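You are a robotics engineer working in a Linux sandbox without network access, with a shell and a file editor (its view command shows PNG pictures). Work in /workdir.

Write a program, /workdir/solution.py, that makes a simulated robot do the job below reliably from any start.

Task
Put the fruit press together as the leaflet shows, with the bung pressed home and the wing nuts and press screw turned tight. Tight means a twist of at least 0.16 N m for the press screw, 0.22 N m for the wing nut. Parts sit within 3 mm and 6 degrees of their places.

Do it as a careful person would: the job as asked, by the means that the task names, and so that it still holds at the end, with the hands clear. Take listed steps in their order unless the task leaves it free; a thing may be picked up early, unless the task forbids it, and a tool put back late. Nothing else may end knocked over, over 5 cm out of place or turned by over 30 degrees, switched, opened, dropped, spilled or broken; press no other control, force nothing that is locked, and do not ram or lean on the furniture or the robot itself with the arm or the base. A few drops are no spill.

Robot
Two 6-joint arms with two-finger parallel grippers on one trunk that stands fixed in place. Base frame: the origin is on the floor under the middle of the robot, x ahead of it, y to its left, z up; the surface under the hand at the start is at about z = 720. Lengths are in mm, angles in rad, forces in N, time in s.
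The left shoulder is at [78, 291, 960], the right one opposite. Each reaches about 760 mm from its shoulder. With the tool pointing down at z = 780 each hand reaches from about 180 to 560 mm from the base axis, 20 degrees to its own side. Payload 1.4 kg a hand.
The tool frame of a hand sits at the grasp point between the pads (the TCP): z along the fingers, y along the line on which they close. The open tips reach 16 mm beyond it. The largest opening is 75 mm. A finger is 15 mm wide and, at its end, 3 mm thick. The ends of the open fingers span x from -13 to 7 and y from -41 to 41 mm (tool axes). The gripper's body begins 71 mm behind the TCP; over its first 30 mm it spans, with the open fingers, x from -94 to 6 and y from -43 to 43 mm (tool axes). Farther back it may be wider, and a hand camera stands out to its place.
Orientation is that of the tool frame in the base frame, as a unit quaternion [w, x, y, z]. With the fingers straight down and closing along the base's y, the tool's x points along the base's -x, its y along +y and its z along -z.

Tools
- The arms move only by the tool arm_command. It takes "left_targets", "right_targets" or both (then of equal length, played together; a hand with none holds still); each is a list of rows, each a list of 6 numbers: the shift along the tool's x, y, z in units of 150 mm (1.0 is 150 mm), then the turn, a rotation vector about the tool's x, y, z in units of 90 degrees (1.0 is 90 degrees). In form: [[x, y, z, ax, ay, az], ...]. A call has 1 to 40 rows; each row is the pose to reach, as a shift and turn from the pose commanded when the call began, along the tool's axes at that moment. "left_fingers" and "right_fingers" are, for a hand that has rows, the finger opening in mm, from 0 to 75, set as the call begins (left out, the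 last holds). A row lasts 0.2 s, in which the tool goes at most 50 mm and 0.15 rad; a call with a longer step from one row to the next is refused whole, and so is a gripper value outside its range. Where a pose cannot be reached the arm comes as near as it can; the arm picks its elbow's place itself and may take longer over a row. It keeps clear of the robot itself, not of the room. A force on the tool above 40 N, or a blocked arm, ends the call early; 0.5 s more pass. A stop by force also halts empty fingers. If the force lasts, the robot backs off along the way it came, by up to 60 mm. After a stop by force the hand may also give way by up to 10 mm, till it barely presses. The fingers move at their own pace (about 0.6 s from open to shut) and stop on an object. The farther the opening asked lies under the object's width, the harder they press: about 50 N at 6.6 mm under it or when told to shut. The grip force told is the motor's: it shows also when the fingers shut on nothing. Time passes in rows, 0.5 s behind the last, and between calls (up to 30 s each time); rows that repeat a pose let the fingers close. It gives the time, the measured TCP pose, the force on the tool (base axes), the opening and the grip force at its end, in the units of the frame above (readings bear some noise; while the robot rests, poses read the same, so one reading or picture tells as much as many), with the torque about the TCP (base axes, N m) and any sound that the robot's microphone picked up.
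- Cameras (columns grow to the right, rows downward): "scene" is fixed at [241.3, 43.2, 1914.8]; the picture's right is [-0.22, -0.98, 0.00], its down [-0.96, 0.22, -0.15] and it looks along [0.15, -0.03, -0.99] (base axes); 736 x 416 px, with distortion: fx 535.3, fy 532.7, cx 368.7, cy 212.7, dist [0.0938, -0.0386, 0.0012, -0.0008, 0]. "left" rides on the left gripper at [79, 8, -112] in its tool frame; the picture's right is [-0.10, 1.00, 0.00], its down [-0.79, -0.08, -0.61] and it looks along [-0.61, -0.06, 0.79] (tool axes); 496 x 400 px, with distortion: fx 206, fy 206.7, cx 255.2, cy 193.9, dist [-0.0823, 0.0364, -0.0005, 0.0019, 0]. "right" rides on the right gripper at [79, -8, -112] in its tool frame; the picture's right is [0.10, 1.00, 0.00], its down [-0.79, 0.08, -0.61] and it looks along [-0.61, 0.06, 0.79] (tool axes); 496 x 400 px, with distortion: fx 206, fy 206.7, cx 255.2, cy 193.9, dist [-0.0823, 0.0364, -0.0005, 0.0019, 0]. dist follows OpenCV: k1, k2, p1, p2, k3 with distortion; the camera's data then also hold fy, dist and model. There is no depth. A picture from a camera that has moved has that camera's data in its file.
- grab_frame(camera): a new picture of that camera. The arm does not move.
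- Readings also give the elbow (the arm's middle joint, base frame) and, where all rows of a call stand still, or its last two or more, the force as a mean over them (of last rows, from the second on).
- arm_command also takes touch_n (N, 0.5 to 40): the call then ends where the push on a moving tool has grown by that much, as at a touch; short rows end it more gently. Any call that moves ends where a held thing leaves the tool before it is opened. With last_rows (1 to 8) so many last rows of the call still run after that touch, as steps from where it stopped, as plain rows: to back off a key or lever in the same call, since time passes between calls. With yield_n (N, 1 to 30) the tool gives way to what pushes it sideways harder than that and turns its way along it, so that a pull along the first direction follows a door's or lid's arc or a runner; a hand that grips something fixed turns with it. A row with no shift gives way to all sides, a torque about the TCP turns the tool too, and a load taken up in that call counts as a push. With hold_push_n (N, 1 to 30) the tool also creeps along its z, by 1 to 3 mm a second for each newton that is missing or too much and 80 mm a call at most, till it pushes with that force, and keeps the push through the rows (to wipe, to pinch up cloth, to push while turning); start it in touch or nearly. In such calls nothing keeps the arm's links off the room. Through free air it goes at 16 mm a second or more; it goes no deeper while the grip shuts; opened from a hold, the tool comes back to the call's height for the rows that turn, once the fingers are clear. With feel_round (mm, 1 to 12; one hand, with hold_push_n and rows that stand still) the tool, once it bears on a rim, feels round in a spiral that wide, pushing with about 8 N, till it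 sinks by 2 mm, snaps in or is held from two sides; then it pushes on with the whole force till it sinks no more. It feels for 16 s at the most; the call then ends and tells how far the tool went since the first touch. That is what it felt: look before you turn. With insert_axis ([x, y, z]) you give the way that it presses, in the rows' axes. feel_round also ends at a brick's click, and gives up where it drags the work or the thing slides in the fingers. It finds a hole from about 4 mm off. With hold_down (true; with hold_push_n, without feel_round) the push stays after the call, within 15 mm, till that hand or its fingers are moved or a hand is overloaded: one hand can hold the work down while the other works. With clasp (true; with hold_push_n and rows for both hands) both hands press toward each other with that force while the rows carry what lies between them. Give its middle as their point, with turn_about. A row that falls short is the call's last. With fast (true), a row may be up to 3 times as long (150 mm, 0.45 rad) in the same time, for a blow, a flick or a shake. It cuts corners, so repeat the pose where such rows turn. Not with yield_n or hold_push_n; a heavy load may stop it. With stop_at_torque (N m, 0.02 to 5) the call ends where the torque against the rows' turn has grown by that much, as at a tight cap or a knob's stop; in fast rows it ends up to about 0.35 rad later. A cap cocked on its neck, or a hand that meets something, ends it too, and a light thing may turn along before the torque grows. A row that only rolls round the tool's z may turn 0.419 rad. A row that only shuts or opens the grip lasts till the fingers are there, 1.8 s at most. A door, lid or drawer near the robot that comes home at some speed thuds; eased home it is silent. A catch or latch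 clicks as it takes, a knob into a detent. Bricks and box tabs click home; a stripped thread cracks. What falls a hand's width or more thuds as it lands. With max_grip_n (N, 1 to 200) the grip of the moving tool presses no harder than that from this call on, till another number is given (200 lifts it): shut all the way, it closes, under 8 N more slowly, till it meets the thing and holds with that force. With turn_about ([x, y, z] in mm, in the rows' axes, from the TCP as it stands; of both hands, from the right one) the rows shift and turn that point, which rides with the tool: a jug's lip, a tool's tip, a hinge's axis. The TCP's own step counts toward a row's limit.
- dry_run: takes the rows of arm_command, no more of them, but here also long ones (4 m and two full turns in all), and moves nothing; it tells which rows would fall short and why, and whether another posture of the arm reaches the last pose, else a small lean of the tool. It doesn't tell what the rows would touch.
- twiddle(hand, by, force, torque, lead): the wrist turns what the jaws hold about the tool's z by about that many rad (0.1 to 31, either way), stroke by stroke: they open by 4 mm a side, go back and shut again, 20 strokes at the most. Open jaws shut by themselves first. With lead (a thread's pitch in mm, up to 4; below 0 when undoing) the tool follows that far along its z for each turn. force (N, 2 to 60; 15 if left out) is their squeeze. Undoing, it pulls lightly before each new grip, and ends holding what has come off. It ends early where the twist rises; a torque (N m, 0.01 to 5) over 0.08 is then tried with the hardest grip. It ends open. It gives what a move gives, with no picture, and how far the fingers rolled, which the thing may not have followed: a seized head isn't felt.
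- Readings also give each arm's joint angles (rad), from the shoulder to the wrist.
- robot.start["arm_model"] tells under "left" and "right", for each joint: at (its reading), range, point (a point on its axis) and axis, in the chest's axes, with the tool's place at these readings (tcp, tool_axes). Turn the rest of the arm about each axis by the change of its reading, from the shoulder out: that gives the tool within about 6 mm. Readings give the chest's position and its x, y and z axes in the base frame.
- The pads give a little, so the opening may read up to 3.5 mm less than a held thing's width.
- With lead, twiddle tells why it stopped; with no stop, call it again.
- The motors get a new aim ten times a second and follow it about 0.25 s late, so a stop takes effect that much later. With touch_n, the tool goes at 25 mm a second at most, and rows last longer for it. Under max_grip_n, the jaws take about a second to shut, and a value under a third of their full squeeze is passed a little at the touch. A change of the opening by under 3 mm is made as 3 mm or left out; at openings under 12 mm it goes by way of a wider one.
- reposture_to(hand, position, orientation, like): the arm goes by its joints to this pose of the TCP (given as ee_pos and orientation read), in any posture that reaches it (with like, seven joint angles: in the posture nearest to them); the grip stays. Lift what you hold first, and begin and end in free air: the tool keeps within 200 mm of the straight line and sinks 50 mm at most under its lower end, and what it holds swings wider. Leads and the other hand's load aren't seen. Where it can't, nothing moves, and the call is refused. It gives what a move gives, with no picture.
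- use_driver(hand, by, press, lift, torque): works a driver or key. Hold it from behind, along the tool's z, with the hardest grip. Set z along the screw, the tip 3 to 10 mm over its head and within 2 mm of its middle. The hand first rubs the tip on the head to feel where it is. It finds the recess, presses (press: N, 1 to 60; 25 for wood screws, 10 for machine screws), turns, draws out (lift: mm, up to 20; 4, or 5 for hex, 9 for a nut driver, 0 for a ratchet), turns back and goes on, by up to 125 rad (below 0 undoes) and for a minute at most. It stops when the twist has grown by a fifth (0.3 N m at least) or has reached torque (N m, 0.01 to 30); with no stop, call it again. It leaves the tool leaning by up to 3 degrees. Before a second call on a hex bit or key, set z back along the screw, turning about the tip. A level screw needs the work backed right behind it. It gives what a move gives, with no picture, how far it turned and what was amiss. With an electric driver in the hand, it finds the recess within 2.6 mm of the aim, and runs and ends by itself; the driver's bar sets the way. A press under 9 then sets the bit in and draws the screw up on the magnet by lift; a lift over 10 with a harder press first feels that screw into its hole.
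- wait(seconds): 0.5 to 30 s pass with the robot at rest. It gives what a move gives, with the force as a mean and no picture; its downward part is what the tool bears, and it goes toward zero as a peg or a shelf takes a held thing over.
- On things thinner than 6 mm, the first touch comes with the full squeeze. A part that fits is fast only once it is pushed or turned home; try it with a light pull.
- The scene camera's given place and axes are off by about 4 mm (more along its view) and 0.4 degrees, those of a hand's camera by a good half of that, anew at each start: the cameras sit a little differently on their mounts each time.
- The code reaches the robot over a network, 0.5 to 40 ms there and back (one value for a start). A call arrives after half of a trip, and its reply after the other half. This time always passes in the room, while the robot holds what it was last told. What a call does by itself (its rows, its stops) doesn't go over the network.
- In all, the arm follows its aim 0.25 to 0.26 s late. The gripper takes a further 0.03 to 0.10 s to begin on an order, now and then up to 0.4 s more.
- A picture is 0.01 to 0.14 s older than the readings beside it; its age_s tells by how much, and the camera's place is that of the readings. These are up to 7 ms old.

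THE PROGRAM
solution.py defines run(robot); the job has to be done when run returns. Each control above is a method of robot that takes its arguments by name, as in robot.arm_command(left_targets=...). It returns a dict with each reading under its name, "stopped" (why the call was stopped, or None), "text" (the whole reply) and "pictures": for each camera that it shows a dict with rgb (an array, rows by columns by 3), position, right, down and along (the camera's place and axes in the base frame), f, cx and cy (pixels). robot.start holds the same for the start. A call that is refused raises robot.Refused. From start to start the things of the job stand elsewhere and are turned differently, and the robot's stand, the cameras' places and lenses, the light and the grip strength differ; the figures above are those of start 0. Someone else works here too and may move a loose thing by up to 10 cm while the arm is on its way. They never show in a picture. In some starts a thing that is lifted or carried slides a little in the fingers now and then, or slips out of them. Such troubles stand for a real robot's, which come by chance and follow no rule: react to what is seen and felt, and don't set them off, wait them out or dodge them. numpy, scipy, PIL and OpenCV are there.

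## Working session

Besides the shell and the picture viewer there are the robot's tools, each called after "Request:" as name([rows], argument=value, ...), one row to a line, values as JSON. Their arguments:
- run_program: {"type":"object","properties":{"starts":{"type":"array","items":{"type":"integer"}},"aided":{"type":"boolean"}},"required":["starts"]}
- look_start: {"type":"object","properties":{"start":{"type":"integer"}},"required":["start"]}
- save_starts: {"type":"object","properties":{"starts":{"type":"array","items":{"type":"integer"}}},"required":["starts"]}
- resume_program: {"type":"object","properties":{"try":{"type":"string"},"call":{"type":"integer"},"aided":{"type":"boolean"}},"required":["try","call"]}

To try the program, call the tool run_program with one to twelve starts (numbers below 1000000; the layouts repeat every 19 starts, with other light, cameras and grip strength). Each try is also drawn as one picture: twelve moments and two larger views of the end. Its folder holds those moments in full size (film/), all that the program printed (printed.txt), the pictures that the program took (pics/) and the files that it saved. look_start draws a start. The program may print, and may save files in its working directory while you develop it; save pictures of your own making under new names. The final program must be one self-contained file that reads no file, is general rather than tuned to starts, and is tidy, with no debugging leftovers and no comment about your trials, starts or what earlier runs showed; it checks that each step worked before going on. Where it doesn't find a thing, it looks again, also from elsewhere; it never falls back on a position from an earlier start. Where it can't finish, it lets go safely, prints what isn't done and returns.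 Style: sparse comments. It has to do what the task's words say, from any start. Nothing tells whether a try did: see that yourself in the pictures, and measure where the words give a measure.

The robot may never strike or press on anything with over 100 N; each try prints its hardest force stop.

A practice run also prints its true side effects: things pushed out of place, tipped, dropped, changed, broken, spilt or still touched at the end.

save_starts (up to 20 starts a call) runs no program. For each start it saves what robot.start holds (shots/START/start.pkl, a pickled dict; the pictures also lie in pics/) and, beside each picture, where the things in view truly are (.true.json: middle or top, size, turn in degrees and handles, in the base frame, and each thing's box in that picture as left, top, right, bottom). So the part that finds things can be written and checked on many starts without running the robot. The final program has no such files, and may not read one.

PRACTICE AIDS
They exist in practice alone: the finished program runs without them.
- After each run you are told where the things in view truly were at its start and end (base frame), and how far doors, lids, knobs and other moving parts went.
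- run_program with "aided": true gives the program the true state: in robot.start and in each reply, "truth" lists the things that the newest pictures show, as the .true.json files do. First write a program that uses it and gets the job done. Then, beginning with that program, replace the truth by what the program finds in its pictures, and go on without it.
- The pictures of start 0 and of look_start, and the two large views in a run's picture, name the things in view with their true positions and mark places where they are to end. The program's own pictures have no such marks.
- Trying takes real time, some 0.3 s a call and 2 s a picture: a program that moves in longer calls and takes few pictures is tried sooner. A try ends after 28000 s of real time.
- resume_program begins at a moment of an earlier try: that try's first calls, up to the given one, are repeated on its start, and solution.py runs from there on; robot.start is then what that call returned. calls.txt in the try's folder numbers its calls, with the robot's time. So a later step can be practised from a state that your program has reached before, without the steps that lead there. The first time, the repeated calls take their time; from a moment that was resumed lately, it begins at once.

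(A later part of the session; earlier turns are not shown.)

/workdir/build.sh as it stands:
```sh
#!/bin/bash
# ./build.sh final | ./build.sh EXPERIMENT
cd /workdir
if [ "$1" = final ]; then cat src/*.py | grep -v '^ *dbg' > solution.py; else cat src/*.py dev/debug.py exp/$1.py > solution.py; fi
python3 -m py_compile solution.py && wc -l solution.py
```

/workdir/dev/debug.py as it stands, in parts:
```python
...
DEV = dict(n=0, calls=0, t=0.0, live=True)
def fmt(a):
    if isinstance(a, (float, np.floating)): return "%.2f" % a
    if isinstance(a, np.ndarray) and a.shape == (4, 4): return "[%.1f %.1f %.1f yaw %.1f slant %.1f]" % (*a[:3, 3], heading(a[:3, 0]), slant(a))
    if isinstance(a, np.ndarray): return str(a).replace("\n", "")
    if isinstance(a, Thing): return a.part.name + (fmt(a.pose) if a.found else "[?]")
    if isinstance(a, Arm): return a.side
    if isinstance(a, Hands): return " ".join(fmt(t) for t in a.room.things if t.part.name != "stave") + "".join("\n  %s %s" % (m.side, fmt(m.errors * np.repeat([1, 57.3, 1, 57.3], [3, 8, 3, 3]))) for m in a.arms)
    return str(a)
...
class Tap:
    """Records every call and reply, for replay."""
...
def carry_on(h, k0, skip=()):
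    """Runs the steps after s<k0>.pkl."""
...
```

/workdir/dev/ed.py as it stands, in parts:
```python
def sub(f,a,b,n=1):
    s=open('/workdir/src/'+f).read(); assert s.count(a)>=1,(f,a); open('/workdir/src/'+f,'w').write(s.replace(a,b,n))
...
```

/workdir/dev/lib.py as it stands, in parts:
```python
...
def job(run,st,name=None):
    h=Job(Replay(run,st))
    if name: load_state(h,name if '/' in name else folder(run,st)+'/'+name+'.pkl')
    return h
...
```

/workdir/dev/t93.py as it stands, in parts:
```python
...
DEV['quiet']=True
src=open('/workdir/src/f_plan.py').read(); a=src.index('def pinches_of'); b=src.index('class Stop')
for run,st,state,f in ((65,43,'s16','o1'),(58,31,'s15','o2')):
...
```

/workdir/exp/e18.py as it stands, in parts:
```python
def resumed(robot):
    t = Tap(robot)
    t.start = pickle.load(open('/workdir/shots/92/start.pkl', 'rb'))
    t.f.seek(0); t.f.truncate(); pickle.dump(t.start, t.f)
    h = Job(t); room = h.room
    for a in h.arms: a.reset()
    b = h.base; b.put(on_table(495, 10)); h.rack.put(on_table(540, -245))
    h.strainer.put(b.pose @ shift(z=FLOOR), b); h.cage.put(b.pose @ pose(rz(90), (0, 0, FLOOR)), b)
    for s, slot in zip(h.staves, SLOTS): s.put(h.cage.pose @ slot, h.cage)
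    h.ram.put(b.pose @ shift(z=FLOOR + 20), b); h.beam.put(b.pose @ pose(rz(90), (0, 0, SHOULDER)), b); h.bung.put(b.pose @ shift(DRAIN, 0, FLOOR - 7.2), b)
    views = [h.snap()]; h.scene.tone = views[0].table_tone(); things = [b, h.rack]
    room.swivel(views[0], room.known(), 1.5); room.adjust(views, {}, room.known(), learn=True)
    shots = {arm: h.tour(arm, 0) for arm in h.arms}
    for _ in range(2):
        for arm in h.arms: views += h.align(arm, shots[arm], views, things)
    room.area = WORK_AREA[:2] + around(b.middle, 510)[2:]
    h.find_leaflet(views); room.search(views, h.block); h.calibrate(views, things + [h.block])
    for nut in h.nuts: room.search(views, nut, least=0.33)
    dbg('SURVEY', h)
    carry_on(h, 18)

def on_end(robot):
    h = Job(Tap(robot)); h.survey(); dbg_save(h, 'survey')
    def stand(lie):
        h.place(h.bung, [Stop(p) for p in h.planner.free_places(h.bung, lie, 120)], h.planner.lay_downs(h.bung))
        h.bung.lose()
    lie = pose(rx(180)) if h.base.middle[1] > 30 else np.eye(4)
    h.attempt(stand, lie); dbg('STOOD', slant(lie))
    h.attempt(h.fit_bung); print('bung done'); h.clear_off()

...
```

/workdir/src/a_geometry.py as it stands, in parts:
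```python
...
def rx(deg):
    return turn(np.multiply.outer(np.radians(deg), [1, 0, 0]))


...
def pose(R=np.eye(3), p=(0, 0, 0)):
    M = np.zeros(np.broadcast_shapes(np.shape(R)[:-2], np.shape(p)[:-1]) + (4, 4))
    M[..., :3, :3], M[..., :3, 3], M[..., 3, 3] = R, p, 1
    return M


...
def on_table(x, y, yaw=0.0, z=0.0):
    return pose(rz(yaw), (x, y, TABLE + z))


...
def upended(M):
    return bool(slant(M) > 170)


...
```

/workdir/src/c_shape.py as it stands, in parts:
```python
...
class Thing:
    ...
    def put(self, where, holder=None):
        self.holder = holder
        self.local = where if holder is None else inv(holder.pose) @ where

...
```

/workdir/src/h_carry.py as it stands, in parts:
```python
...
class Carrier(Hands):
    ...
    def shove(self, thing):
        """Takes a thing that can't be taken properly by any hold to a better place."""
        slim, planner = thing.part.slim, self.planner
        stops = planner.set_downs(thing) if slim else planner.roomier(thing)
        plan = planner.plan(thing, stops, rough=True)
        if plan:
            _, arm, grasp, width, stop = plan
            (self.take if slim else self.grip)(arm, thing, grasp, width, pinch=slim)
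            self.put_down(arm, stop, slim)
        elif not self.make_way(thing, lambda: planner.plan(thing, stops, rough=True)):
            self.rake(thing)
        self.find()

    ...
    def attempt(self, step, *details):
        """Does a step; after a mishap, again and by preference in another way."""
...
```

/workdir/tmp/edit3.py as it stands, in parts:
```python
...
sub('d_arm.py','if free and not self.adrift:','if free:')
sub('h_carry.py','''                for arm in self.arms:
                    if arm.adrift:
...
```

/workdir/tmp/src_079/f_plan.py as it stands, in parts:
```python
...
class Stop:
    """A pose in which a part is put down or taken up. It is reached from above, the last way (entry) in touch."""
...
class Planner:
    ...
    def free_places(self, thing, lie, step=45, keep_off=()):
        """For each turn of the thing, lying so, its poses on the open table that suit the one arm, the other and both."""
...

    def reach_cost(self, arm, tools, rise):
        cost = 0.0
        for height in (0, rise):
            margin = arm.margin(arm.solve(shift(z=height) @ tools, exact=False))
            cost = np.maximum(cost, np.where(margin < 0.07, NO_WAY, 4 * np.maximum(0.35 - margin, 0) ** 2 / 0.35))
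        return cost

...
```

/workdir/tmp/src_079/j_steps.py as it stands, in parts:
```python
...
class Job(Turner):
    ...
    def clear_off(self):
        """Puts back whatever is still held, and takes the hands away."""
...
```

Request:
run_program(starts=[1,2,3,6])

```text
start 1: the program ran to its end; ended at 702 s after 306 calls; force stops 0; side effects: none; picture: runs/082_start1/film.png
truly, at the start (base frame, mm): strainer disc middle [347.0, 308.0, 730.0], turned 49.0 degrees; basket cage middle [499.0, 201.0, 756.0], turned -90.0 degrees; stave middle [496.0, -232.0, 773.0], turned 0.0 degrees; stave middle [496.0, -274.0, 773.0], turned 0.0 degrees; stave middle [496.0, -316.0, 773.0], turned 0.0 degrees; stave middle [496.0, -358.0, 773.0], turned 0.0 degrees; stave middle [540.0, -232.0, 773.0], turned 0.0 degrees; stave middle [540.0, -274.0, 773.0], turned 0.0 degrees; stave middle [540.0, -316.0, 773.0], turned 0.0 degrees; stave middle [540.0, -358.0, 773.0], turned 0.0 degrees; stave middle [584.0, -232.0, 773.0], turned 0.0 degrees; stave middle [584.0, -274.0, 773.0], turned 0.0 degrees; stave middle [584.0, -316.0, 773.0], turned 0.0 degrees; stave middle [584.0, -358.0, 773.0], turned 0.0 degrees; press ram middle [335.0, 114.0, 764.0], turned -90.0 degrees; cross beam middle [409.0, -171.0, 733.0], turned -65.0 degrees
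truly, at the end (base frame, mm): strainer disc middle [360.0, 331.0, 730.0], turned 54.0 degrees; basket cage middle [499.0, 201.0, 756.0], turned -90.0 degrees; stave middle [496.0, -232.0, 773.0], turned 0.0 degrees; stave middle [496.0, -274.0, 773.0], turned 0.0 degrees; stave middle [496.0, -316.0, 773.0], turned 0.0 degrees; stave middle [496.0, -358.0, 773.0], turned 0.0 degrees; stave middle [540.0, -232.0, 773.0], turned 0.0 degrees; stave middle [540.0, -274.0, 773.0], turned 0.0 degrees; stave middle [540.0, -316.0, 773.0], turned 0.0 degrees; stave middle [540.0, -358.0, 773.0], turned 0.0 degrees; stave middle [584.0, -232.0, 773.0], turned 0.0 degrees; stave middle [584.0, -274.0, 773.0], turned 0.0 degrees; stave middle [584.0, -316.0, 773.0], turned 0.0 degrees; stave middle [584.0, -358.0, 773.0], turned 0.0 degrees; press ram middle [335.0, 114.0, 764.0], turned -90.0 degrees; cross beam middle [409.0, -171.0, 733.0], turned -65.0 degrees
bung done

start 2: the program crashed; ended at 4608 s after 2657 calls; force stops 0; side effects: none; picture: runs/082_start2/film.png
truly, at the start (base frame, mm): strainer disc middle [354.0, 331.0, 730.0], turned -166.0 degrees; basket cage middle [514.0, 386.0, 756.0], turned -174.0 degrees; stave middle [496.0, -132.0, 773.0], turned 0.0 degrees; stave middle [496.0, -174.0, 773.0], turned 0.0 degrees; stave middle [496.0, -216.0, 773.0], turned 0.0 degrees; stave middle [496.0, -258.0, 773.0], turned 0.0 degrees; stave middle [540.0, -132.0, 773.0], turned 0.0 degrees; stave middle [540.0, -174.0, 773.0], turned 0.0 degrees; stave middle [540.0, -216.0, 773.0], turned 0.0 degrees; stave middle [540.0, -258.0, 773.0], turned 0.0 degrees; stave middle [584.0, -132.0, 773.0], turned 0.0 degrees;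 stave middle [584.0, -174.0, 773.0], turned 0.0 degrees; stave middle [584.0, -216.0, 773.0], turned 0.0 degrees; stave middle [584.0, -258.0, 773.0], turned 0.0 degrees; press ram middle [403.0, 135.0, 764.0], turned 87.0 degrees; cross beam middle [283.0, 48.0, 733.0], turned -88.0 degrees
truly, at the end (base frame, mm): strainer disc middle [354.0, 331.0, 730.0], turned -166.0 degrees; basket cage middle [514.0, 386.0, 756.0], turned -174.0 degrees; stave middle [496.0, -132.0, 773.0], turned 0.0 degrees; stave middle [496.0, -174.0, 773.0], turned 0.0 degrees; stave middle [496.0, -216.0, 773.0], turned 0.0 degrees; stave middle [496.0, -258.0, 773.0], turned 0.0 degrees; stave middle [540.0, -132.0, 773.0], turned 0.0 degrees; stave middle [540.0, -174.0, 773.0], turned 0.0 degrees; stave middle [540.0, -216.0, 773.0], turned 0.0 degrees; stave middle [540.0, -258.0, 773.0], turned 0.0 degrees; stave middle [584.0, -132.0, 773.0], turned 0.0 degrees; stave middle [584.0, -174.0, 773.0], turned 0.0 degrees; stave middle [584.0, -216.0, 773.0], turned 0.0 degrees; stave middle [584.0, -258.0, 773.0], turned 0.0 degrees; press ram middle [403.0, 135.0, 764.0], turned 87.0 degrees; cross beam middle [283.0, 48.0, 733.0], turned -88.0 degrees
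Traceback (most recent call last):
  File "solution.py", line 2952, in run
    def run(robot): (on_end if robot.start['time'] < 1 else resumed)(robot)
                    ~~~~~~~~~~~~~~~~~~~~~~~~~~~~~~~~~~~~~~~~~~~~~~~~^^^^^^^
  File "solution.py", line 2949, in on_end
    h.attempt(stand, lie); dbg('STOOD', slant(lie))
    ~~~~~~~~~^^^^^^^^^^^^
  File "solution.py", line 2400, in attempt
    return step(*details)
  File "solution.py", line 2946, in stand
    h.place(h.bung, [Stop(p) for p in h.planner.free_places(h.bung, lie, 120)], h.planner.lay_downs(h.bung))
    ~~~~~~~^^^^^^^^^^^^^^^^^^^^^^^^^^^^^^^^^^^^^^^^^^^^^^^^^^^^^^^^^^^^^^^^^^^^^^^^^^^^^^^^^^^^^^^^^^^^^^^^^
  File "solution.py", line 2350, in place
    arm, stop, goal = self.bring(thing, goals, middles, taste)
                      ~~~~~~~~~~^^^^^^^^^^^^^^^^^^^^^^^^^^^^^^
  File "solution.py", line 2345, in bring
    raise Failed(f"the {thing.part.name} can't be taken the right way")
<run_path>.Failed: the bung can't be taken the right way

start 3: the program crashed; ended at 4183 s after 2383 calls; force stops 0; side effects: none; picture: runs/082_start3/film.png
truly, at the start (base frame, mm): strainer disc middle [330.0, 464.0, 730.0], turned 4.0 degrees; basket cage middle [523.0, 385.0, 756.0], turned -17.0 degrees; stave middle [496.0, -82.0, 773.0], turned 0.0 degrees; stave middle [496.0, -124.0, 773.0], turned 0.0 degrees; stave middle [496.0, -166.0, 773.0], turned 0.0 degrees; stave middle [496.0, -208.0, 773.0], turned 0.0 degrees; stave middle [540.0, -82.0, 773.0], turned 0.0 degrees; stave middle [540.0, -124.0, 773.0], turned 0.0 degrees; stave middle [540.0, -166.0, 773.0], turned 0.0 degrees; stave middle [540.0, -208.0, 773.0], turned 0.0 degrees; stave middle [584.0, -82.0, 773.0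], turned 0.0 degrees; stave middle [584.0, -124.0, 773.0], turned 0.0 degrees; stave middle [584.0, -166.0, 773.0], turned 0.0 degrees; stave middle [584.0, -208.0, 773.0], turned 0.0 degrees; press ram middle [356.0, 288.0, 764.0], turned -97.0 degrees; cross beam middle [311.0, 62.0, 733.0], turned 83.0 degrees
truly, at the end (base frame, mm): strainer disc middle [330.0, 464.0, 730.0], turned 4.0 degrees; basket cage middle [523.0, 385.0, 756.0], turned -17.0 degrees; stave middle [496.0, -82.0, 773.0], turned 0.0 degrees; stave middle [496.0, -124.0, 773.0], turned 0.0 degrees; stave middle [496.0, -166.0, 773.0], turned 0.0 degrees; stave middle [496.0, -208.0, 773.0], turned 0.0 degrees; stave middle [540.0, -82.0, 773.0], turned 0.0 degrees; stave middle [540.0, -124.0, 773.0], turned 0.0 degrees; stave middle [540.0, -166.0, 773.0], turned 0.0 degrees; stave middle [540.0, -208.0, 773.0], turned 0.0 degrees; stave middle [584.0, -82.0, 773.0], turned 0.0 degrees; stave middle [584.0, -124.0, 773.0], turned 0.0 degrees; stave middle [584.0, -166.0, 773.0], turned 0.0 degrees; stave middle [584.0, -208.0, 773.0], turned 0.0 degrees; press ram middle [356.0, 288.0, 764.0], turned -97.0 degrees; cross beam middle [311.0, 62.0, 733.0], turned 83.0 degrees
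Traceback (most recent call last):
  File "solution.py", line 2952, in run
    def run(robot): (on_end if robot.start['time'] < 1 else resumed)(robot)
                    ~~~~~~~~~~~~~~~~~~~~~~~~~~~~~~~~~~~~~~~~~~~~~~~~^^^^^^^
  File "solution.py", line 2949, in on_end
    h.attempt(stand, lie); dbg('STOOD', slant(lie))
    ~~~~~~~~~^^^^^^^^^^^^
  File "solution.py", line 2400, in attempt
    return step(*details)
  File "solution.py", line 2946, in stand
    h.place(h.bung, [Stop(p) for p in h.planner.free_places(h.bung, lie, 120)], h.planner.lay_downs(h.bung))
    ~~~~~~~^^^^^^^^^^^^^^^^^^^^^^^^^^^^^^^^^^^^^^^^^^^^^^^^^^^^^^^^^^^^^^^^^^^^^^^^^^^^^^^^^^^^^^^^^^^^^^^^^
  File "solution.py", line 2350, in place
    arm, stop, goal = self.bring(thing, goals, middles, taste)
                      ~~~~~~~~~~^^^^^^^^^^^^^^^^^^^^^^^^^^^^^^
  File "solution.py", line 2345, in bring
    raise Failed(f"the {thing.part.name} can't be taken the right way")
<run_path>.Failed: the bung can't be taken the right way

start 6: the program ran to its end; ended at 227 s after 115 calls; force stops 0; side effects: none; picture: runs/082_start6/film.png
truly, at the start (base frame, mm): strainer disc middle [378.0, 423.0, 730.0], turned 137.0 degrees; basket cage middle [536.0, 230.0, 756.0], turned 7.0 degrees; stave middle [496.0, -182.0, 773.0], turned 0.0 degrees; stave middle [496.0, -224.0, 773.0], turned 0.0 degrees; stave middle [496.0, -266.0, 773.0], turned 0.0 degrees; stave middle [496.0, -308.0, 773.0], turned 0.0 degrees; stave middle [540.0, -182.0, 773.0], turned 0.0 degrees; stave middle [540.0, -224.0, 773.0], turned 0.0 degrees; stave middle [540.0, -266.0, 773.0], turned 0.0 degrees; stave middle [540.0, -308.0, 773.0], turned 0.0 degrees; stave middle [584.0, -182.0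, 773.0], turned 0.0 degrees; stave middle [584.0, -224.0, 773.0], turned 0.0 degrees; stave middle [584.0, -266.0, 773.0], turned 0.0 degrees; stave middle [584.0, -308.0, 773.0], turned 0.0 degrees; press ram middle [372.0, 222.0, 764.0], turned -110.0 degrees; cross beam middle [322.0, -2.0, 733.0], turned -76.0 degrees
truly, at the end (base frame, mm): strainer disc middle [378.0, 423.0, 730.0], turned 137.0 degrees; basket cage middle [536.0, 230.0, 756.0], turned 7.0 degrees; stave middle [496.0, -182.0, 773.0], turned 0.0 degrees; stave middle [496.0, -224.0, 773.0], turned 0.0 degrees; stave middle [496.0, -266.0, 773.0], turned 0.0 degrees; stave middle [496.0, -308.0, 773.0], turned 0.0 degrees; stave middle [540.0, -182.0, 773.0], turned 0.0 degrees; stave middle [540.0, -224.0, 773.0], turned 0.0 degrees; stave middle [540.0, -266.0, 773.0], turned 0.0 degrees; stave middle [540.0, -308.0, 773.0], turned 0.0 degrees; stave middle [584.0, -182.0, 773.0], turned 0.0 degrees; stave middle [584.0, -224.0, 773.0], turned 0.0 degrees; stave middle [584.0, -266.0, 773.0], turned 0.0 degrees; stave middle [584.0, -308.0, 773.0], turned 0.0 degrees; press ram middle [372.0, 222.0, 764.0], turned -110.0 degrees; cross beam middle [322.0, -2.0, 733.0], turned -76.0 degrees
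bung done
```

```bash
cd /workdir && ./build.sh final; grep -v "^[0-9/]* [0-9]*   " runs/081_start92/log.txt | cut -c1-200 | grep -v "crank\|stroke" | head -50; for s in 1 6 2 3; do echo "== $s"; grep -v "^[0-9/]* [0-9]*   " runs/082_start$s/log.txt | grep -v "SURVEY\|lens\|leaflet\|^  " | cut -c1-190 | head -24; done
```

```text
2772 solution.py
15/6 1130 lens left [ 1.45 -0.33  0.76] 0.90 300
26/11 1147 lens right [0.78 0.26 2.54] 0.92 300
27/11 1152 leaflet leaflet[724.5 159.2 720.0 yaw -2.9 slant 0.0] (np.float64(0.5885827864710137), 452)
27/11 1152 SURVEY base[495.0 9.9 720.3 yaw -0.2 slant 0.0] rack[539.8 -245.1 720.4 yaw 0.0 slant 0.0] basket cage[495.0 9.9 746.3 yaw 89.8 slant 0.0] cross beam[495.0 9.9 874.3 yaw 89.8 slant 0.0] pre
  left [ 1.52  1.96 -1.77  0.3  -1.05  0.41  0.21  0.12  0.32 -1.6  -0.2   1.52 -0.31  1.04 -0.07  0.06  0.01]
  right [ 2.35  1.7  -2.31 -0.01 -1.02  0.42  0.18  0.1   0.49  1.1  -0.74  0.8  -0.05  2.61 -0.14  0.05  0.01]
27/11 1152 plan wing nut 2.00 carries 1 left tilts (hd 82 tilt -20) (hd 82 tilt -20) width 16.70 to [400.0 299.9 741.0 yaw 94.8 slant 180.0]
45/14 1195 FIND? wing nut[399.9 297.7 741.0 yaw 98.7 slant 180.0] 0.55
47/15 1199 FIND wing nut[398.9 297.2 741.0 yaw 100.4 slant 180.0]
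47/15 1199 plan wing nut 2.00 carries 1 left tilts (hd -90 tilt 15) (hd -90 tilt 15) width 16.63 to [320.0 -0.1 741.0 yaw 100.4 slant 180.0]
64/18 1228 FIND? wing nut[318.8 1.3 741.0 yaw 112.9 slant 180.0] 0.58
66/19 1235 FIND wing nut[318.9 -1.0 741.1 yaw 113.0 slant 180.0]
66/19 1235 plan wing nut 2.00 carries 1 left tilts (hd -75 tilt 20) (hd -75 tilt 20) width 16.64 to [400.0 299.9 741.0 yaw 113.0 slant 180.0]
82/22 1264 FIND? wing nut[399.0 298.6 741.1 yaw 113.9 slant 180.0] 0.59
84/23 1267 FIND wing nut[399.2 298.2 741.1 yaw 114.5 slant 180.0]
84/23 1267 plan wing nut 2.00 carries 1 left tilts (hd 105 tilt -20) (hd 105 tilt -20) width 16.59 to [400.0 299.9 741.0 yaw 114.5 slant 180.0]
101/26 1297 FIND? wing nut[399.8 300.3 741.0 yaw 124.3 slant 180.0] 0.56
103/27 1300 FIND wing nut[398.8 300.7 741.0 yaw 124.7 slant 180.0]
103/27 1300 plan wing nut 2.00 carries 1 left tilts (hd 112 tilt -20) (hd 112 tilt -20) width 16.70 to [400.0 299.9 741.0 yaw 124.7 slant 180.0]
112/29 1313 STOPPED stopped in row 7 (left hand): the held thing left the tool; the commanded pose is now the measured one []
116/29 1316 FAILED the arm was stopped 
118/30 1318 FIND? wing nut[416.7 336.6 728.4 yaw -37.7 slant 90.0] 0.72
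120/31 1321 FIND wing nut[418.7 333.4 728.5 yaw -41.2 slant 90.2]
120/31 1321 plan wing nut 3.13 carries 1 left tilts (hd 49 tilt 35) (hd 90 tilt -35) width 40 to [340.0 159.9 722.9 yaw 0.0 slant 20.0]
135/34 1348 STOPPED stopped in row 5 (left hand): the held thing left the tool; the commanded pose is now the measured one []
139/34 1352 FAILED the arm was stopped 
148/35 1370 FIND? wing nut[435.0 342.9 733.5 yaw 127.0 slant 125.0] 0.58
150/36 1374 FIND wing nut[436.8 343.9 733.6 yaw 127.9 slant 125.0]
150/36 1374 plan wing nut 5.75 carries 1 left tilts (hd -52 tilt 50) (hd -0 tilt 50) width 11 to [400.0 299.9 724.9 yaw 180.0 slant 36.0]
174/40 1415 FIND? wing nut[397.5 296.3 720.0 yaw -5.4 slant 0.0] 0.64
176/41 1421 FIND wing nut[401.3 297.0 720.1 yaw -6.6 slant 0.0]
176/41 1421 plan wing nut 2.18 carries 1 left tilts (hd 83 tilt -30) (hd 90 tilt -30) width 40 to [495.3 109.9 897.3 yaw -0.2 slant 0.0]
198/46 1467 PLACED wing nut[494.8 109.6 898.1 yaw -0.0 slant 0.9] [-0.49 -0.33  0.82 -0.8  -0.3   0.13] 0.63 72
198/46 1467 PLACED wing nut[494.6 109.5 902.8 yaw -0.1 slant 0.6] [-0.68 -0.34  5.48 -0.34 -0.48  0.08] 0.66 72
199/46 1469 STROKE left (hd -0 tilt 20) 16.80
206/47 1482 STROKE left (hd -7 tilt 20) 40
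213/48 1493 STROKE left (hd -7 tilt 30) 16.80
220/49 1504 STROKE left (hd -7 tilt 20) 40
227/50 1516 STROKE left (hd -6 tilt 15) 16.80
234/51 1528 STROKE left (hd -6 tilt 20) 40
242/52 1540 STROKE left (hd -5 tilt 25) 16.80
249/53 1552 STROKE left (hd -12 tilt 25) 40
256/54 1563 STROKE left (hd -12 tilt 20) 16.80
265/55 1576 STROKE left (hd -11 tilt 25) 40
272/56 1588 STROKE left (hd -10 tilt 20) 16.80
279/57 1599 STROKE left (hd -9 tilt 20) 40
286/58 1610 STROKE left (hd -9 tilt 20) 16.80
293/59 1622 STROKE left (hd -9 tilt 20) 40
300/60 1634 STROKE left (hd -9 tilt 20) 16.80
307/61 1646 STROKE left (hd -7 tilt 20) 40
== 1
25/11 39 plan bung 7.14 carries 2 right tilts (hd 17 tilt 30) (hd 60 tilt 30) width 18 to [387.9 223.9 729.0 yaw -120.0 slant 90.0]
25/11 39 plan bung 7.14 carries 2 right tilts (hd 17 tilt 30) (hd 60 tilt 30) width 18 to [387.9 223.9 729.0 yaw -120.0 slant 90.0]
25/11 39 plan bung 8.20 carries 2 right tilts (hd 17 tilt 30) (hd 60 tilt 30) width 18 to [387.9 223.9 729.0 yaw -120.0 slant 90.0]
25/11 39 plan bung 10.67 carries 3 right tilts (hd 17 tilt 25) (hd 120 tilt 25) width 18 to [312.1 3.9 729.0 yaw -60.0 slant 90.0]
25/11 39 plan bung 10.67 carries 3 right tilts (hd 17 tilt 25) (hd 120 tilt 25) width 18 to [312.1 3.9 729.0 yaw -60.0 slant 90.0]
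25/11 39 plan bung 10.67 carries 3 right tilts (hd 17 tilt 25) (hd 120 tilt 25) width 18 to [312.1 3.9 729.0 yaw -60.0 slant 90.0]
25/11 39 MAKE WAY strainer disc[346.1 307.3 720.2 yaw -2.4 slant 0.0]
25/11 39 plan strainer disc 2.50 carries 1 left tilts (hd -92 tilt -25) (hd -92 tilt -25) width 34 to [360.0 330.2 720.0 yaw -2.4 slant 0.0]
42/14 97 plan bung 7.14 carries 2 right tilts (hd 17 tilt 30) (hd 60 tilt 30) width 18 to [387.9 223.9 729.0 yaw -120.0 slant 90.0]
42/14 97 plan bung 7.14 carries 2 right tilts (hd 17 tilt 30) (hd 60 tilt 30) width 18 to [387.9 223.9 729.0 yaw -120.0 slant 90.0]
42/14 97 plan bung 8.20 carries 2 right tilts (hd 17 tilt 30) (hd 60 tilt 30) width 18 to [387.9 223.9 729.0 yaw -120.0 slant 90.0]
42/14 97 plan bung 10.67 carries 3 right tilts (hd 17 tilt 25) (hd 120 tilt 25) width 18 to [312.1 3.9 729.0 yaw -60.0 slant 90.0]
42/14 97 plan bung 10.67 carries 3 right tilts (hd 17 tilt 25) (hd 120 tilt 25) width 18 to [312.1 3.9 729.0 yaw -60.0 slant 90.0]
42/14 97 plan bung 10.67 carries 3 right tilts (hd 17 tilt 25) (hd 120 tilt 25) width 18 to [312.1 3.9 729.0 yaw -60.0 slant 90.0]
42/14 97 MAKE WAY strainer disc[360.2 330.9 720.0 yaw -2.4 slant 0.0]
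42/14 97 plan strainer disc 2.50 carries 1 left tilts (hd -92 tilt -25) (hd -92 tilt -25) width 34 to [360.0 330.2 720.0 yaw -2.4 slant 0.0]
60/17 140 plan bung 7.14 carries 2 right tilts (hd 17 tilt 30) (hd 60 tilt 30) width 18 to [387.9 223.9 729.0 yaw -120.0 slant 90.0]
60/17 140 plan bung 7.14 carries 2 right tilts (hd 17 tilt 30) (hd 60 tilt 30) width 18 to [387.9 223.9 729.0 yaw -120.0 slant 90.0]
60/17 140 plan bung 8.20 carries 2 right tilts (hd 17 tilt 30) (hd 60 tilt 30) width 18 to [387.9 223.9 729.0 yaw -120.0 slant 90.0]
60/17 140 plan bung 10.67 carries 3 right tilts (hd 17 tilt 25) (hd 120 tilt 25) width 18 to [312.1 3.9 729.0 yaw -60.0 slant 90.0]
60/17 140 plan bung 10.67 carries 3 right tilts (hd 17 tilt 25) (hd 120 tilt 25) width 18 to [312.1 3.9 729.0 yaw -60.0 slant 90.0]
60/17 140 plan bung 10.67 carries 3 right tilts (hd 17 tilt 25) (hd 120 tilt 25) width 18 to [312.1 3.9 729.0 yaw -60.0 slant 90.0]
60/17 140 MAKE WAY strainer disc[360.4 332.7 720.0 yaw -2.4 slant 0.0]
60/17 140 plan strainer disc 2.50 carries 1 left tilts (hd -92 tilt -25) (hd -92 tilt -25) width 34 to [360.0 330.2 720.0 yaw -2.4 slant 0.0]
== 6
25/11 40 plan bung 8.56 carries 2 right tilts (hd -62 tilt -10) (hd 120 tilt -10) width 18 to [407.9 -254.4 729.0 yaw 120.0 slant 90.0]
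29/13 71 FAILED the bung is not where it was 
31/14 74 FIND? bung[435.4 -436.9 729.0 yaw -112.9 slant 90.0] 0.61
33/15 77 FIND bung[437.4 -437.2 729.0 yaw -113.3 slant 90.0]
33/15 77 plan bung 8.50 carries 2 right tilts (hd -24 tilt 0) (hd 120 tilt -0) width 18 to [407.9 -254.4 729.0 yaw 120.0 slant 90.0]
53/18 114 plan bung 5.54 carries 1 right tilts (hd 120 tilt -30) (hd 0 tilt 60) width 18 to [380.0 119.3 720.0 yaw 0.0 slant 0.0]
74/21 149 STOOD 0.00
75/22 149 FIND bung[?]
76/23 149 FIND? bung[378.7 120.8 719.9 yaw 0.0 slant 0.0] 0.50
79/24 160 FIND bung[381.5 120.0 719.9 yaw 0.5 slant 0.0]
79/24 160 plan bung 2.66 carries 1 left tilts (hd 1 tilt 35) (hd 0 tilt 35) width 18 to [418.3 9.6 739.2 yaw 0.0 slant 0.0]
109/28 214 SOUND [('heard', 'snap')]
== 2
25/11 40 plan bung 2.00 carries 1 right tilts (hd -68 tilt -0) (hd 22 tilt -0) width 18.15 to [325.4 -155.5 729.0 yaw 112.3 slant 90.0]
42/14 94 FIND? bung[323.7 -156.9 729.0 yaw -68.7 slant 90.0] 0.63
44/15 98 FIND bung[323.5 -157.8 728.9 yaw -71.7 slant 90.0]
44/15 98 plan bung 2.00 carries 1 right tilts (hd 22 tilt -0) (hd 22 tilt -0) width 18.73 to [325.6 -156.0 729.0 yaw -71.7 slant 90.0]
61/18 126 FIND? bung[323.3 -155.7 729.0 yaw 117.7 slant 90.0] 0.61
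63/19 130 FIND bung[322.7 -155.3 729.0 yaw 113.5 slant 90.0]
63/19 130 plan bung 2.00 carries 1 right tilts (hd 23 tilt 0) (hd 23 tilt 0) width 18.37 to [325.3 -155.4 729.0 yaw 113.5 slant 90.0]
81/22 161 FIND? bung[323.4 -153.3 729.0 yaw -77.6 slant 90.0] 0.66
83/23 164 FIND bung[323.9 -154.9 728.9 yaw -120.2 slant 90.0]
83/23 164 plan bung 2.00 carries 1 right tilts (hd 23 tilt 0) (hd 23 tilt 0) width 18.41 to [325.5 -155.8 729.0 yaw -120.2 slant 90.0]
99/26 191 FIND? bung[323.5 -154.8 729.0 yaw -67.3 slant 90.0] 0.65
101/27 195 FIND bung[323.8 -156.1 729.0 yaw 113.0 slant 90.0]
101/27 195 plan bung 2.00 carries 1 right tilts (hd 23 tilt -0) (hd 23 tilt -0) width 18.08 to [325.4 -155.6 729.0 yaw 113.0 slant 90.0]
119/30 225 FIND? bung[324.3 -155.8 729.0 yaw 112.4 slant 90.0] 0.70
121/31 229 FIND bung[324.4 -156.6 729.0 yaw 112.2 slant 90.0]
121/31 229 plan bung 2.00 carries 1 right tilts (hd 22 tilt 0) (hd 22 tilt 0) width 18.21 to [325.4 -155.5 729.0 yaw 112.2 slant 90.0]
139/34 258 FIND? bung[322.4 -155.7 729.0 yaw 111.8 slant 90.0] 0.59
141/35 263 FIND bung[322.4 -156.7 729.0 yaw 112.3 slant 90.0]
141/35 263 plan bung 2.00 carries 1 right tilts (hd 23 tilt -0) (hd 23 tilt -0) width 18.16 to [325.4 -155.5 729.0 yaw 112.3 slant 90.0]
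158/38 291 FIND? bung[322.3 -156.2 729.0 yaw 114.0 slant 90.0] 0.64
160/39 295 FIND bung[322.2 -156.8 728.9 yaw 113.7 slant 90.0]
160/39 295 FAILED the bung can't be taken the right way 
160/39 295 plan bung 2.30 carries 1 right tilts (hd 45 tilt -0) (hd 45 tilt -0) width 25.77 to [325.5 -155.7 729.0 yaw 113.7 slant 90.0]
177/42 326 FIND? bung[324.4 -163.7 729.0 yaw 134.1 slant 90.0] 0.57
== 3
25/11 40 plan bung 2.29 carries 1 right tilts (hd -105 tilt -10) (hd 30 tilt -10) width 18.29 to [333.6 -131.2 729.0 yaw 120.3 slant 90.0]
41/14 93 FIND? bung[331.4 -129.6 729.0 yaw 122.5 slant 90.0] 0.63
43/15 98 FIND bung[332.2 -130.3 728.9 yaw 122.1 slant 90.0]
43/15 98 plan bung 2.00 carries 1 right tilts (hd 30 tilt 5) (hd 30 tilt 5) width 19.10 to [333.3 -130.8 729.0 yaw 122.1 slant 90.0]
62/18 128 FIND? bung[331.9 -132.5 729.0 yaw 125.4 slant 90.0] 0.73
64/19 132 FIND bung[331.4 -132.3 729.0 yaw 124.7 slant 90.0]
64/19 132 plan bung 2.00 carries 1 right tilts (hd 37 tilt -5) (hd 37 tilt -5) width 18.72 to [332.8 -130.1 729.0 yaw 124.7 slant 90.0]
80/22 158 FIND? bung[331.9 -129.8 729.0 yaw 126.9 slant 90.0] 0.70
82/23 163 FIND bung[333.3 -129.1 729.0 yaw 127.6 slant 90.0]
82/23 163 plan bung 2.00 carries 1 right tilts (hd 37 tilt -5) (hd 37 tilt -5) width 18.47 to [332.3 -129.4 729.0 yaw 127.6 slant 90.0]
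99/26 191 FIND? bung[330.6 -130.7 729.0 yaw 128.9 slant 90.0] 0.69
101/27 196 FIND bung[332.1 -130.4 728.9 yaw 129.1 slant 90.0]
101/27 196 plan bung 2.00 carries 1 right tilts (hd 37 tilt 0) (hd 37 tilt 0) width 19.03 to [332.1 -129.1 729.0 yaw 129.1 slant 90.0]
118/30 224 FIND? bung[330.6 -129.4 729.0 yaw 130.9 slant 90.0] 0.71
120/31 228 FIND bung[332.0 -130.2 728.9 yaw 129.8 slant 90.0]
120/31 228 plan bung 2.00 carries 1 right tilts (hd 38 tilt -5) (hd 38 tilt -5) width 19.32 to [332.0 -129.0 729.0 yaw 129.8 slant 90.0]
136/34 254 FIND? bung[329.8 -129.3 729.0 yaw 132.9 slant 90.0] 0.70
138/35 259 FIND bung[332.0 -129.5 729.0 yaw 132.6 slant 90.0]
138/35 259 plan bung 2.00 carries 1 right tilts (hd 45 tilt 5) (hd 45 tilt 5) width 18.56 to [391.4 11.6 729.0 yaw 132.6 slant 90.0]
154/38 287 FIND? bung[391.6 12.8 729.0 yaw 137.6 slant 90.0] 0.78
156/39 291 FIND bung[391.1 12.0 729.0 yaw 137.4 slant 90.0]
156/39 291 FAILED the bung can't be taken the right way 
156/39 291 plan bung 2.00 carries 1 left tilts (hd -135 tilt -0) (hd -135 tilt -0) width 19.48 to [390.5 12.6 729.0 yaw 137.4 slant 90.0]
176/42 328 FIND? bung[390.4 12.5 728.9 yaw 137.1 slant 90.0] 0.76
```

```bash
cd /workdir && PYTHONPATH=dev python3 - <<'E'
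from ed import *
sub('f_plan.py','''    def reach_cost(self, arm, tools, rise):''','''    def topplings(self, thing):
        """Poses in which a thing that stands on its head falls over when it is let go."""
        lies = [thing.pose @ pose(rx(lean)) for lean in (-55, 55)]
        return [Stop(place, spare=12) for lie in lies for place in self.free_places(thing, lie)]

    def reach_cost(self, arm, tools, rise):''')
sub('h_carry.py','''        plan = planner.plan(thing, stops, rough=True)
        if plan:
''','''        plan = thing.part.small and upended(thing.pose) and planner.plan(thing, planner.topplings(thing), rough=True)
        plan = plan or planner.plan(thing, stops, rough=True)
        if plan:
''')
E
awk '$1 ~ /^(4[2-4]|6[1-3]|8[1-9])\//' runs/082_start2/log.txt | cut -c1-150 | head -60
cd dev; cat > t136.py <<'E'
from lib import *
h=job(67,54,'s18'); room=h.room; P=h.planner
h.nuts[1].local=None
for thing in (h.nuts[0],h.bung):
    keep=thing.local,thing.holder
    rest=[r[0] for r in thing.part.rests if upended(r[0])][0]
    for x,y,yaw in ((396,154,96),(400,300,10),(380,-120,40),(560,250,130),(620,200,0),(340,-300,60)):
        thing.put(on_table(x,y,yaw)@rest); t=time.time()
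        print(thing.part.name,x,y,end=' '); p=P.plan(thing,P.topplings(thing),rough=True)
        if not p: print(None)
    thing.local,thing.holder=keep
E
python3 t136.py
```

```text
42/14 94   alike [41.54 46.19 31.61 31.99]
42/14 94   try bung[323.7 -156.9 729.0 yaw -68.7 slant 90.0] 0.66
42/14 94   alike [46.   46.33 28.95 31.9 ]
42/14 94   try bung[323.7 -156.7 729.0 yaw -66.6 slant 90.0] 0.63
42/14 94   alike [37.67 36.74 23.3 ]
42/14 94   try bung[342.9 -146.6 751.6 yaw 0.0 slant 180.0] 0.36
42/14 94 FIND? bung[323.7 -156.9 729.0 yaw -68.7 slant 90.0] 0.63
44/15 98   alike [51.02 51.77 28.62 28.62]
44/15 98   try bung[323.5 -157.8 728.9 yaw -71.7 slant 90.0] 0.70
44/15 98   alike [51.98 51.84 28.52 28.99]
44/15 98   try bung[323.4 -157.5 729.0 yaw 113.0 slant 90.0] 0.67
44/15 98   alike [28.97 28.57 25.17]
44/15 98   try bung[346.0 -144.4 751.6 yaw -2.4 slant 180.0] 0.14
44/15 98 FIND bung[323.5 -157.8 728.9 yaw -71.7 slant 90.0]
44/15 98 plan bung 2.00 carries 1 right tilts (hd 22 tilt -0) (hd 22 tilt -0) width 18.73 to [325.6 -156.0 729.0 yaw -71.7 slant 90.0]
61/18 126   alike [34.18 45.23 33.16 32.25]
61/18 126   try bung[323.3 -155.7 729.0 yaw 117.7 slant 90.0] 0.64
61/18 126   alike [45.85 46.45 33.18 33.29]
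61/18 126   try bung[323.2 -155.6 729.0 yaw 112.0 slant 90.0] 0.64
61/18 126   alike [31.92 31.56 23.09]
61/18 126   try bung[342.5 -147.3 751.6 yaw 0.0 slant 180.0] 0.26
61/18 126 FIND? bung[323.3 -155.7 729.0 yaw 117.7 slant 90.0] 0.61
63/19 130   alike [51.29 51.36 29.97 23.34]
63/19 130   try bung[322.7 -155.3 729.0 yaw 113.5 slant 90.0] 0.68
63/19 130   alike [51.21 51.36 29.71 23.72]
63/19 130   try bung[322.7 -155.3 729.0 yaw 112.4 slant 90.0] 0.65
63/19 130   alike [31.37 33.21 24.89]
63/19 130   try bung[346.0 -143.6 751.6 yaw -1.8 slant 180.0] 0.24
63/19 130 FIND bung[322.7 -155.3 729.0 yaw 113.5 slant 90.0]
63/19 130 plan bung 2.00 carries 1 right tilts (hd 23 tilt 0) (hd 23 tilt 0) width 18.37 to [325.3 -155.4 729.0 yaw 113.5 slant 90.0]
81/22 161   alike [42.71 46.59 27.14 28.79]
81/22 161   try bung[323.4 -153.3 729.0 yaw -77.6 slant 90.0] 0.69
81/22 161   alike [43.88 43.91 25.42 28.89]
81/22 161   try bung[323.3 -153.1 728.9 yaw -67.7 slant 90.0] 0.61
81/22 161   alike [31.93 33.13 31.35]
81/22 161   try bung[342.5 -143.8 751.6 yaw 0.0 slant 180.0] 0.29
81/22 161 FIND? bung[323.4 -153.3 729.0 yaw -77.6 slant 90.0] 0.66
83/23 164   alike [56.16 58.23 26.7  30.24]
83/23 164   try bung[323.9 -154.9 728.9 yaw -120.2 slant 90.0] 0.85
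83/23 164   alike [56.38 58.14 27.04 30.57]
83/23 164   try bung[323.9 -154.9 728.9 yaw 113.1 slant 90.0] 0.82
83/23 164   alike [27.78 27.87 24.9 ]
83/23 164   try bung[345.5 -143.5 751.6 yaw 4.2 slant 180.0] 0.11
83/23 164 FIND bung[323.9 -154.9 728.9 yaw -120.2 slant 90.0]
83/23 164 plan bung 2.00 carries 1 right tilts (hd 23 tilt 0) (hd 23 tilt 0) width 18.41 to [325.5 -155.8 729.0 yaw -120.2 slant 90.0]
85/24 169   camera [-1.29 -0.92 -0.19] [ 0.    0.07 -0.05] 121.75 112.36 bung[323.1 -155.2 728.9 yaw -120.3 slant 90.0]
85/24 169   alike [47.43 47.11 31.33 29.69]
85/24 169   spot bung[323.1 -155.2 728.9 yaw -125.5 slant 90.0] 0.65 58 0.73
87/25 172   camera [-1.91 -1.61 -0.29] [-0.06  0.08 -0.05] 94.66 91.51 bung[323.0 -155.7 728.9 yaw -125.0 slant 90.0]
87/25 172   alike [38.98 38.99 19.52 19.18]
87/25 172   spot bung[323.0 -155.7 728.7 yaw -150.2 slant 90.0] 0.75 58 0.27
88/25 174   at grasp [ 0.52 -0.04  0.14]
89/25 175   on table [1.16 0.45 4.74] 4.50
wing nut 396 154 641/142 1100 plan wing nut 3.62 carries 1 left tilts (hd 7 tilt 50) (hd 7 tilt -5) width 40.08 to [408.6 301.0 733.5 yaw 96.0 slant 125.0]
wing nut 400 300 641/142 1100 plan wing nut 3.85 carries 1 left tilts (hd -83 tilt 45) (hd -81 tilt -10) width 40.12 to [401.5 291.6 733.5 yaw 10.0 slant 125.0]
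wing nut 380 -120 641/142 1100 plan wing nut 3.78 carries 1 left tilts (hd -53 tilt 50) (hd -51 tilt -5) width 40.12 to [405.5 293.5 733.5 yaw 40.0 slant 125.0]
wing nut 560 250 641/142 1100 plan wing nut 3.75 carries 1 left tilts (hd 37 tilt 50) (hd 39 tilt -5) width 40.12 to [406.6 305.6 733.5 yaw 130.0 slant 125.0]
wing nut 620 200 641/142 1100 plan wing nut 4.62 carries 1 left tilts (hd -105 tilt 20) (hd -115 tilt -32) width 39.57 to [400.0 291.5 733.5 yaw 0.0 slant 125.0]
wing nut 340 -300 641/142 1100 plan wing nut 4.35 carries 1 right tilts (hd -22 tilt 45) (hd 117 tilt -9) width 40.13 to [337.8 -131.6 733.5 yaw -165.0 slant 125.0]
bung 396 154 641/142 1100 plan bung 2.00 carries 1 left tilts (hd 38 tilt 40) (hd -110 tilt -11) width 17.78 to [371.9 170.1 745.5 yaw -39.0 slant 125.0]
bung 400 300 641/142 1100 plan bung 2.87 carries 1 left tilts (hd 38 tilt 20) (hd 40 tilt -6) width 17.93 to [357.8 192.9 745.5 yaw 10.0 slant 125.0]
bung 380 -120 641/142 1100 plan bung 2.00 carries 1 right tilts (hd -15 tilt 45) (hd -28 tilt -4) width 17.73 to [368.3 -149.8 745.5 yaw 40.0 slant 125.0]
bung 560 250 641/142 1100 plan bung 2.01 carries 1 left tilts (hd 22 tilt 25) (hd 30 tilt -29) width 17.93 to [369.9 168.4 745.5 yaw 130.0 slant 125.0]
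bung 620 200 641/142 1100 plan bung 2.00 carries 1 left tilts (hd -60 tilt 40) (hd -72 tilt -11) width 17.85 to [360.0 167.2 745.5 yaw 0.0 slant 125.0]
bung 340 -300 641/142 1100 plan bung 2.29 carries 1 right tilts (hd -30 tilt 50) (hd 113 tilt -5) width 18.00 to [356.7 -147.4 745.5 yaw -165.0 slant 125.0]
```

```bash
cd /workdir && python3 - <<'E'
s=open('exp/e18.py').read()
s=s[:s.index('def on_end')].replace("    carry_on(h, 18)\n","""    real = Tap.__getattr__
    def limited(s, name):
        if DEV['calls'] > 220: raise KeyboardInterrupt()
        return real(s, name)
    Tap.__getattr__ = limited
    try:
        for nut in h.nuts: h.attempt(h.stand_nut, nut); print(fmt(nut))
        h.clear_off()
    except (KeyboardInterrupt, Failed) as e: print('cut', e)
""")+"run = resumed\n"
open('exp/e19.py','w').write(s)
E
./build.sh e19
```

```text
2957 solution.py
```

Request:
resume_program(try="079_start92", call=678)

```text
start 92: the program ran to its end; ended at 1250 s after 69 calls; force stops 0; side effects: none; picture: runs/083_start92/film.png
truly, at the start (base frame, mm): strainer disc middle [304.0, 403.0, 730.0], turned 155.0 degrees; basket cage middle [501.0, 292.0, 756.0], turned -28.0 degrees; stave middle [496.0, -182.0, 773.0], turned 0.0 degrees; stave middle [496.0, -224.0, 773.0], turned 0.0 degrees; stave middle [496.0, -266.0, 773.0], turned 0.0 degrees; stave middle [496.0, -308.0, 773.0], turned 0.0 degrees; stave middle [540.0, -182.0, 773.0], turned 0.0 degrees; stave middle [540.0, -224.0, 773.0], turned 0.0 degrees; stave middle [540.0, -266.0, 773.0], turned 0.0 degrees; stave middle [540.0, -308.0, 773.0], turned 0.0 degrees; stave middle [584.0, -182.0, 773.0], turned 0.0 degrees; stave middle [584.0, -224.0, 773.0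], turned 0.0 degrees; stave middle [584.0, -266.0, 773.0], turned 0.0 degrees; stave middle [584.0, -308.0, 773.0], turned 0.0 degrees; press ram middle [315.0, 173.0, 764.0], turned 160.0 degrees; cross beam middle [318.0, -34.0, 733.0], turned 78.0 degrees
truly, at the end (base frame, mm): strainer disc middle [495.0, 11.0, 756.0], turned 153.0 degrees; basket cage middle [495.0, 10.0, 782.0], turned -90.0 degrees; stave middle [509.0, 64.0, 795.0], turned -105.0 degrees; stave middle [480.0, -44.0, 795.0], turned -107.0 degrees; stave middle [441.0, 25.0, 795.0], turned -15.0 degrees; stave middle [481.0, 64.0, 795.0], turned -75.0 degrees; stave middle [549.0, -5.0, 795.0], turned -15.0 degrees; stave middle [509.0, -44.0, 795.0], turned -75.0 degrees; stave middle [534.0, -30.0, 795.0], turned -46.0 degrees; stave middle [455.0, 49.0, 795.0], turned -46.0 degrees; stave middle [534.0, 49.0, 795.0], turned 45.0 degrees; stave middle [455.0, -30.0, 795.0], turned 45.0 degrees; stave middle [549.0, 24.0, 795.0], turned 15.0 degrees; stave middle [441.0, -5.0, 795.0], turned 15.0 degrees; press ram middle [495.0, 10.0, 810.0], turned 168.0 degrees; cross beam middle [495.0, 10.0, 887.0], turned 90.0 degrees
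wing nut[340.4 -218.7 719.8 yaw 44.6 slant 0.0]
wing nut[342.0 160.5 720.0 yaw -173.3 slant 0.0]
```

```bash
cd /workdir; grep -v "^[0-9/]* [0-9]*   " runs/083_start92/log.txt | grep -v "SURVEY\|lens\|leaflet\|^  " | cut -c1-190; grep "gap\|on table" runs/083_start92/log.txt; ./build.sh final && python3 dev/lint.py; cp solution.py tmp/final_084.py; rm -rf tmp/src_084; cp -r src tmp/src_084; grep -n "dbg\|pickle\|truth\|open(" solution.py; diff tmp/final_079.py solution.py
```

```text
27/11 1152 plan wing nut 3.68 carries 1 left tilts (hd 8 tilt 50) (hd 7 tilt -5) width 40.09 to [408.6 300.8 733.5 yaw 95.8 slant 125.0]
43/14 1198 FIND? wing nut[408.5 301.3 733.6 yaw 95.7 slant 125.0] 0.63
45/15 1203 FIND wing nut[410.7 300.8 733.6 yaw 95.7 slant 125.0]
45/15 1203 plan wing nut 4.89 carries 1 left tilts (hd -84 tilt -0) (hd -0 tilt 0) width 11 to [340.0 159.9 724.9 yaw 180.0 slant 36.0]
66/19 1242 FIND? wing nut[342.0 159.7 720.0 yaw -173.6 slant 0.0] 0.75
68/20 1246 FIND wing nut[342.0 160.5 720.0 yaw -173.3 slant 0.0]
33/13 1181   on table [ 0.91 -0.1   3.37] 2.63
35/13 1183   gap 39.20 40.09 [-1.41 -0.48  3.08]
52/17 1218   on table [ 0.01 -0.45  2.34] 2.46
54/17 1220   gap 10.50 11 [-1.93 -1.06  1.67]
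2778 solution.py
unused upright_hand ['arm']
unused camera ['q']
unused follow ['aim']
once: ['run']
attrs never read: []
consts unused: []
longest lines: [125, 124, 124, 124, 123, 123, 122, 122, 122, 122, 121, 121, 121, 120, 120, 120, 120, 120, 120, 120]
comments: ['# Angles for each N m of load: the friction that it adds, and by how much the motors overbear it.', '# Brightness, red to green and green to blue, as logarithms against the table: middle and spread.', '# A nut that has rolled onto one wing is gripped as if it lay level.', '# Where on the pads a part is taken (tool x and z), and what that costs.', "# Tool place, heading and tilt of the left hand's first looks; the right hand's are their mirror image.", '# A fallen stave that no hand gets at waits till the rack is out of the way.']
94a95,98
> def upended(M):
>     return bool(slant(M) > 170)
> 
> 
509a514
>     bung.rest(rx(180), 0, (12, 24))
528a534
>     nut.rest(rx(180), 180, 18)
1281c1287
<         if thing.part.pitch and slant(M) > 45:
---
>         if thing.part.pitch and slant(M) > 45 and not upended(M):
1330c1336
<             merit = self.refine(near, thing) + 0.03 * (hint is None)
---
>             merit = self.refine(near, thing) + (0.03 if hint is None else -0.09 * upended(hint[1]))
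1614a1621,1625
>     def topplings(self, thing):
>         """Poses in which a thing that stands on its head falls over when it is let go."""
>         lies = [thing.pose @ pose(rx(lean)) for lean in (-55, 55)]
>         return [Stop(place, spare=12) for lie in lies for place in self.free_places(thing, lie)]
> 
2036c2047
<         elif whole and thing.part.small and len(thing.part.rests) > 1:
---
>         elif whole and thing in self.nuts:
2137c2148,2149
<         plan = planner.plan(thing, stops, rough=True)
---
>         plan = thing.part.small and upended(thing.pose) and planner.plan(thing, planner.topplings(thing), rough=True)
>         plan = plan or planner.plan(thing, stops, rough=True)
```

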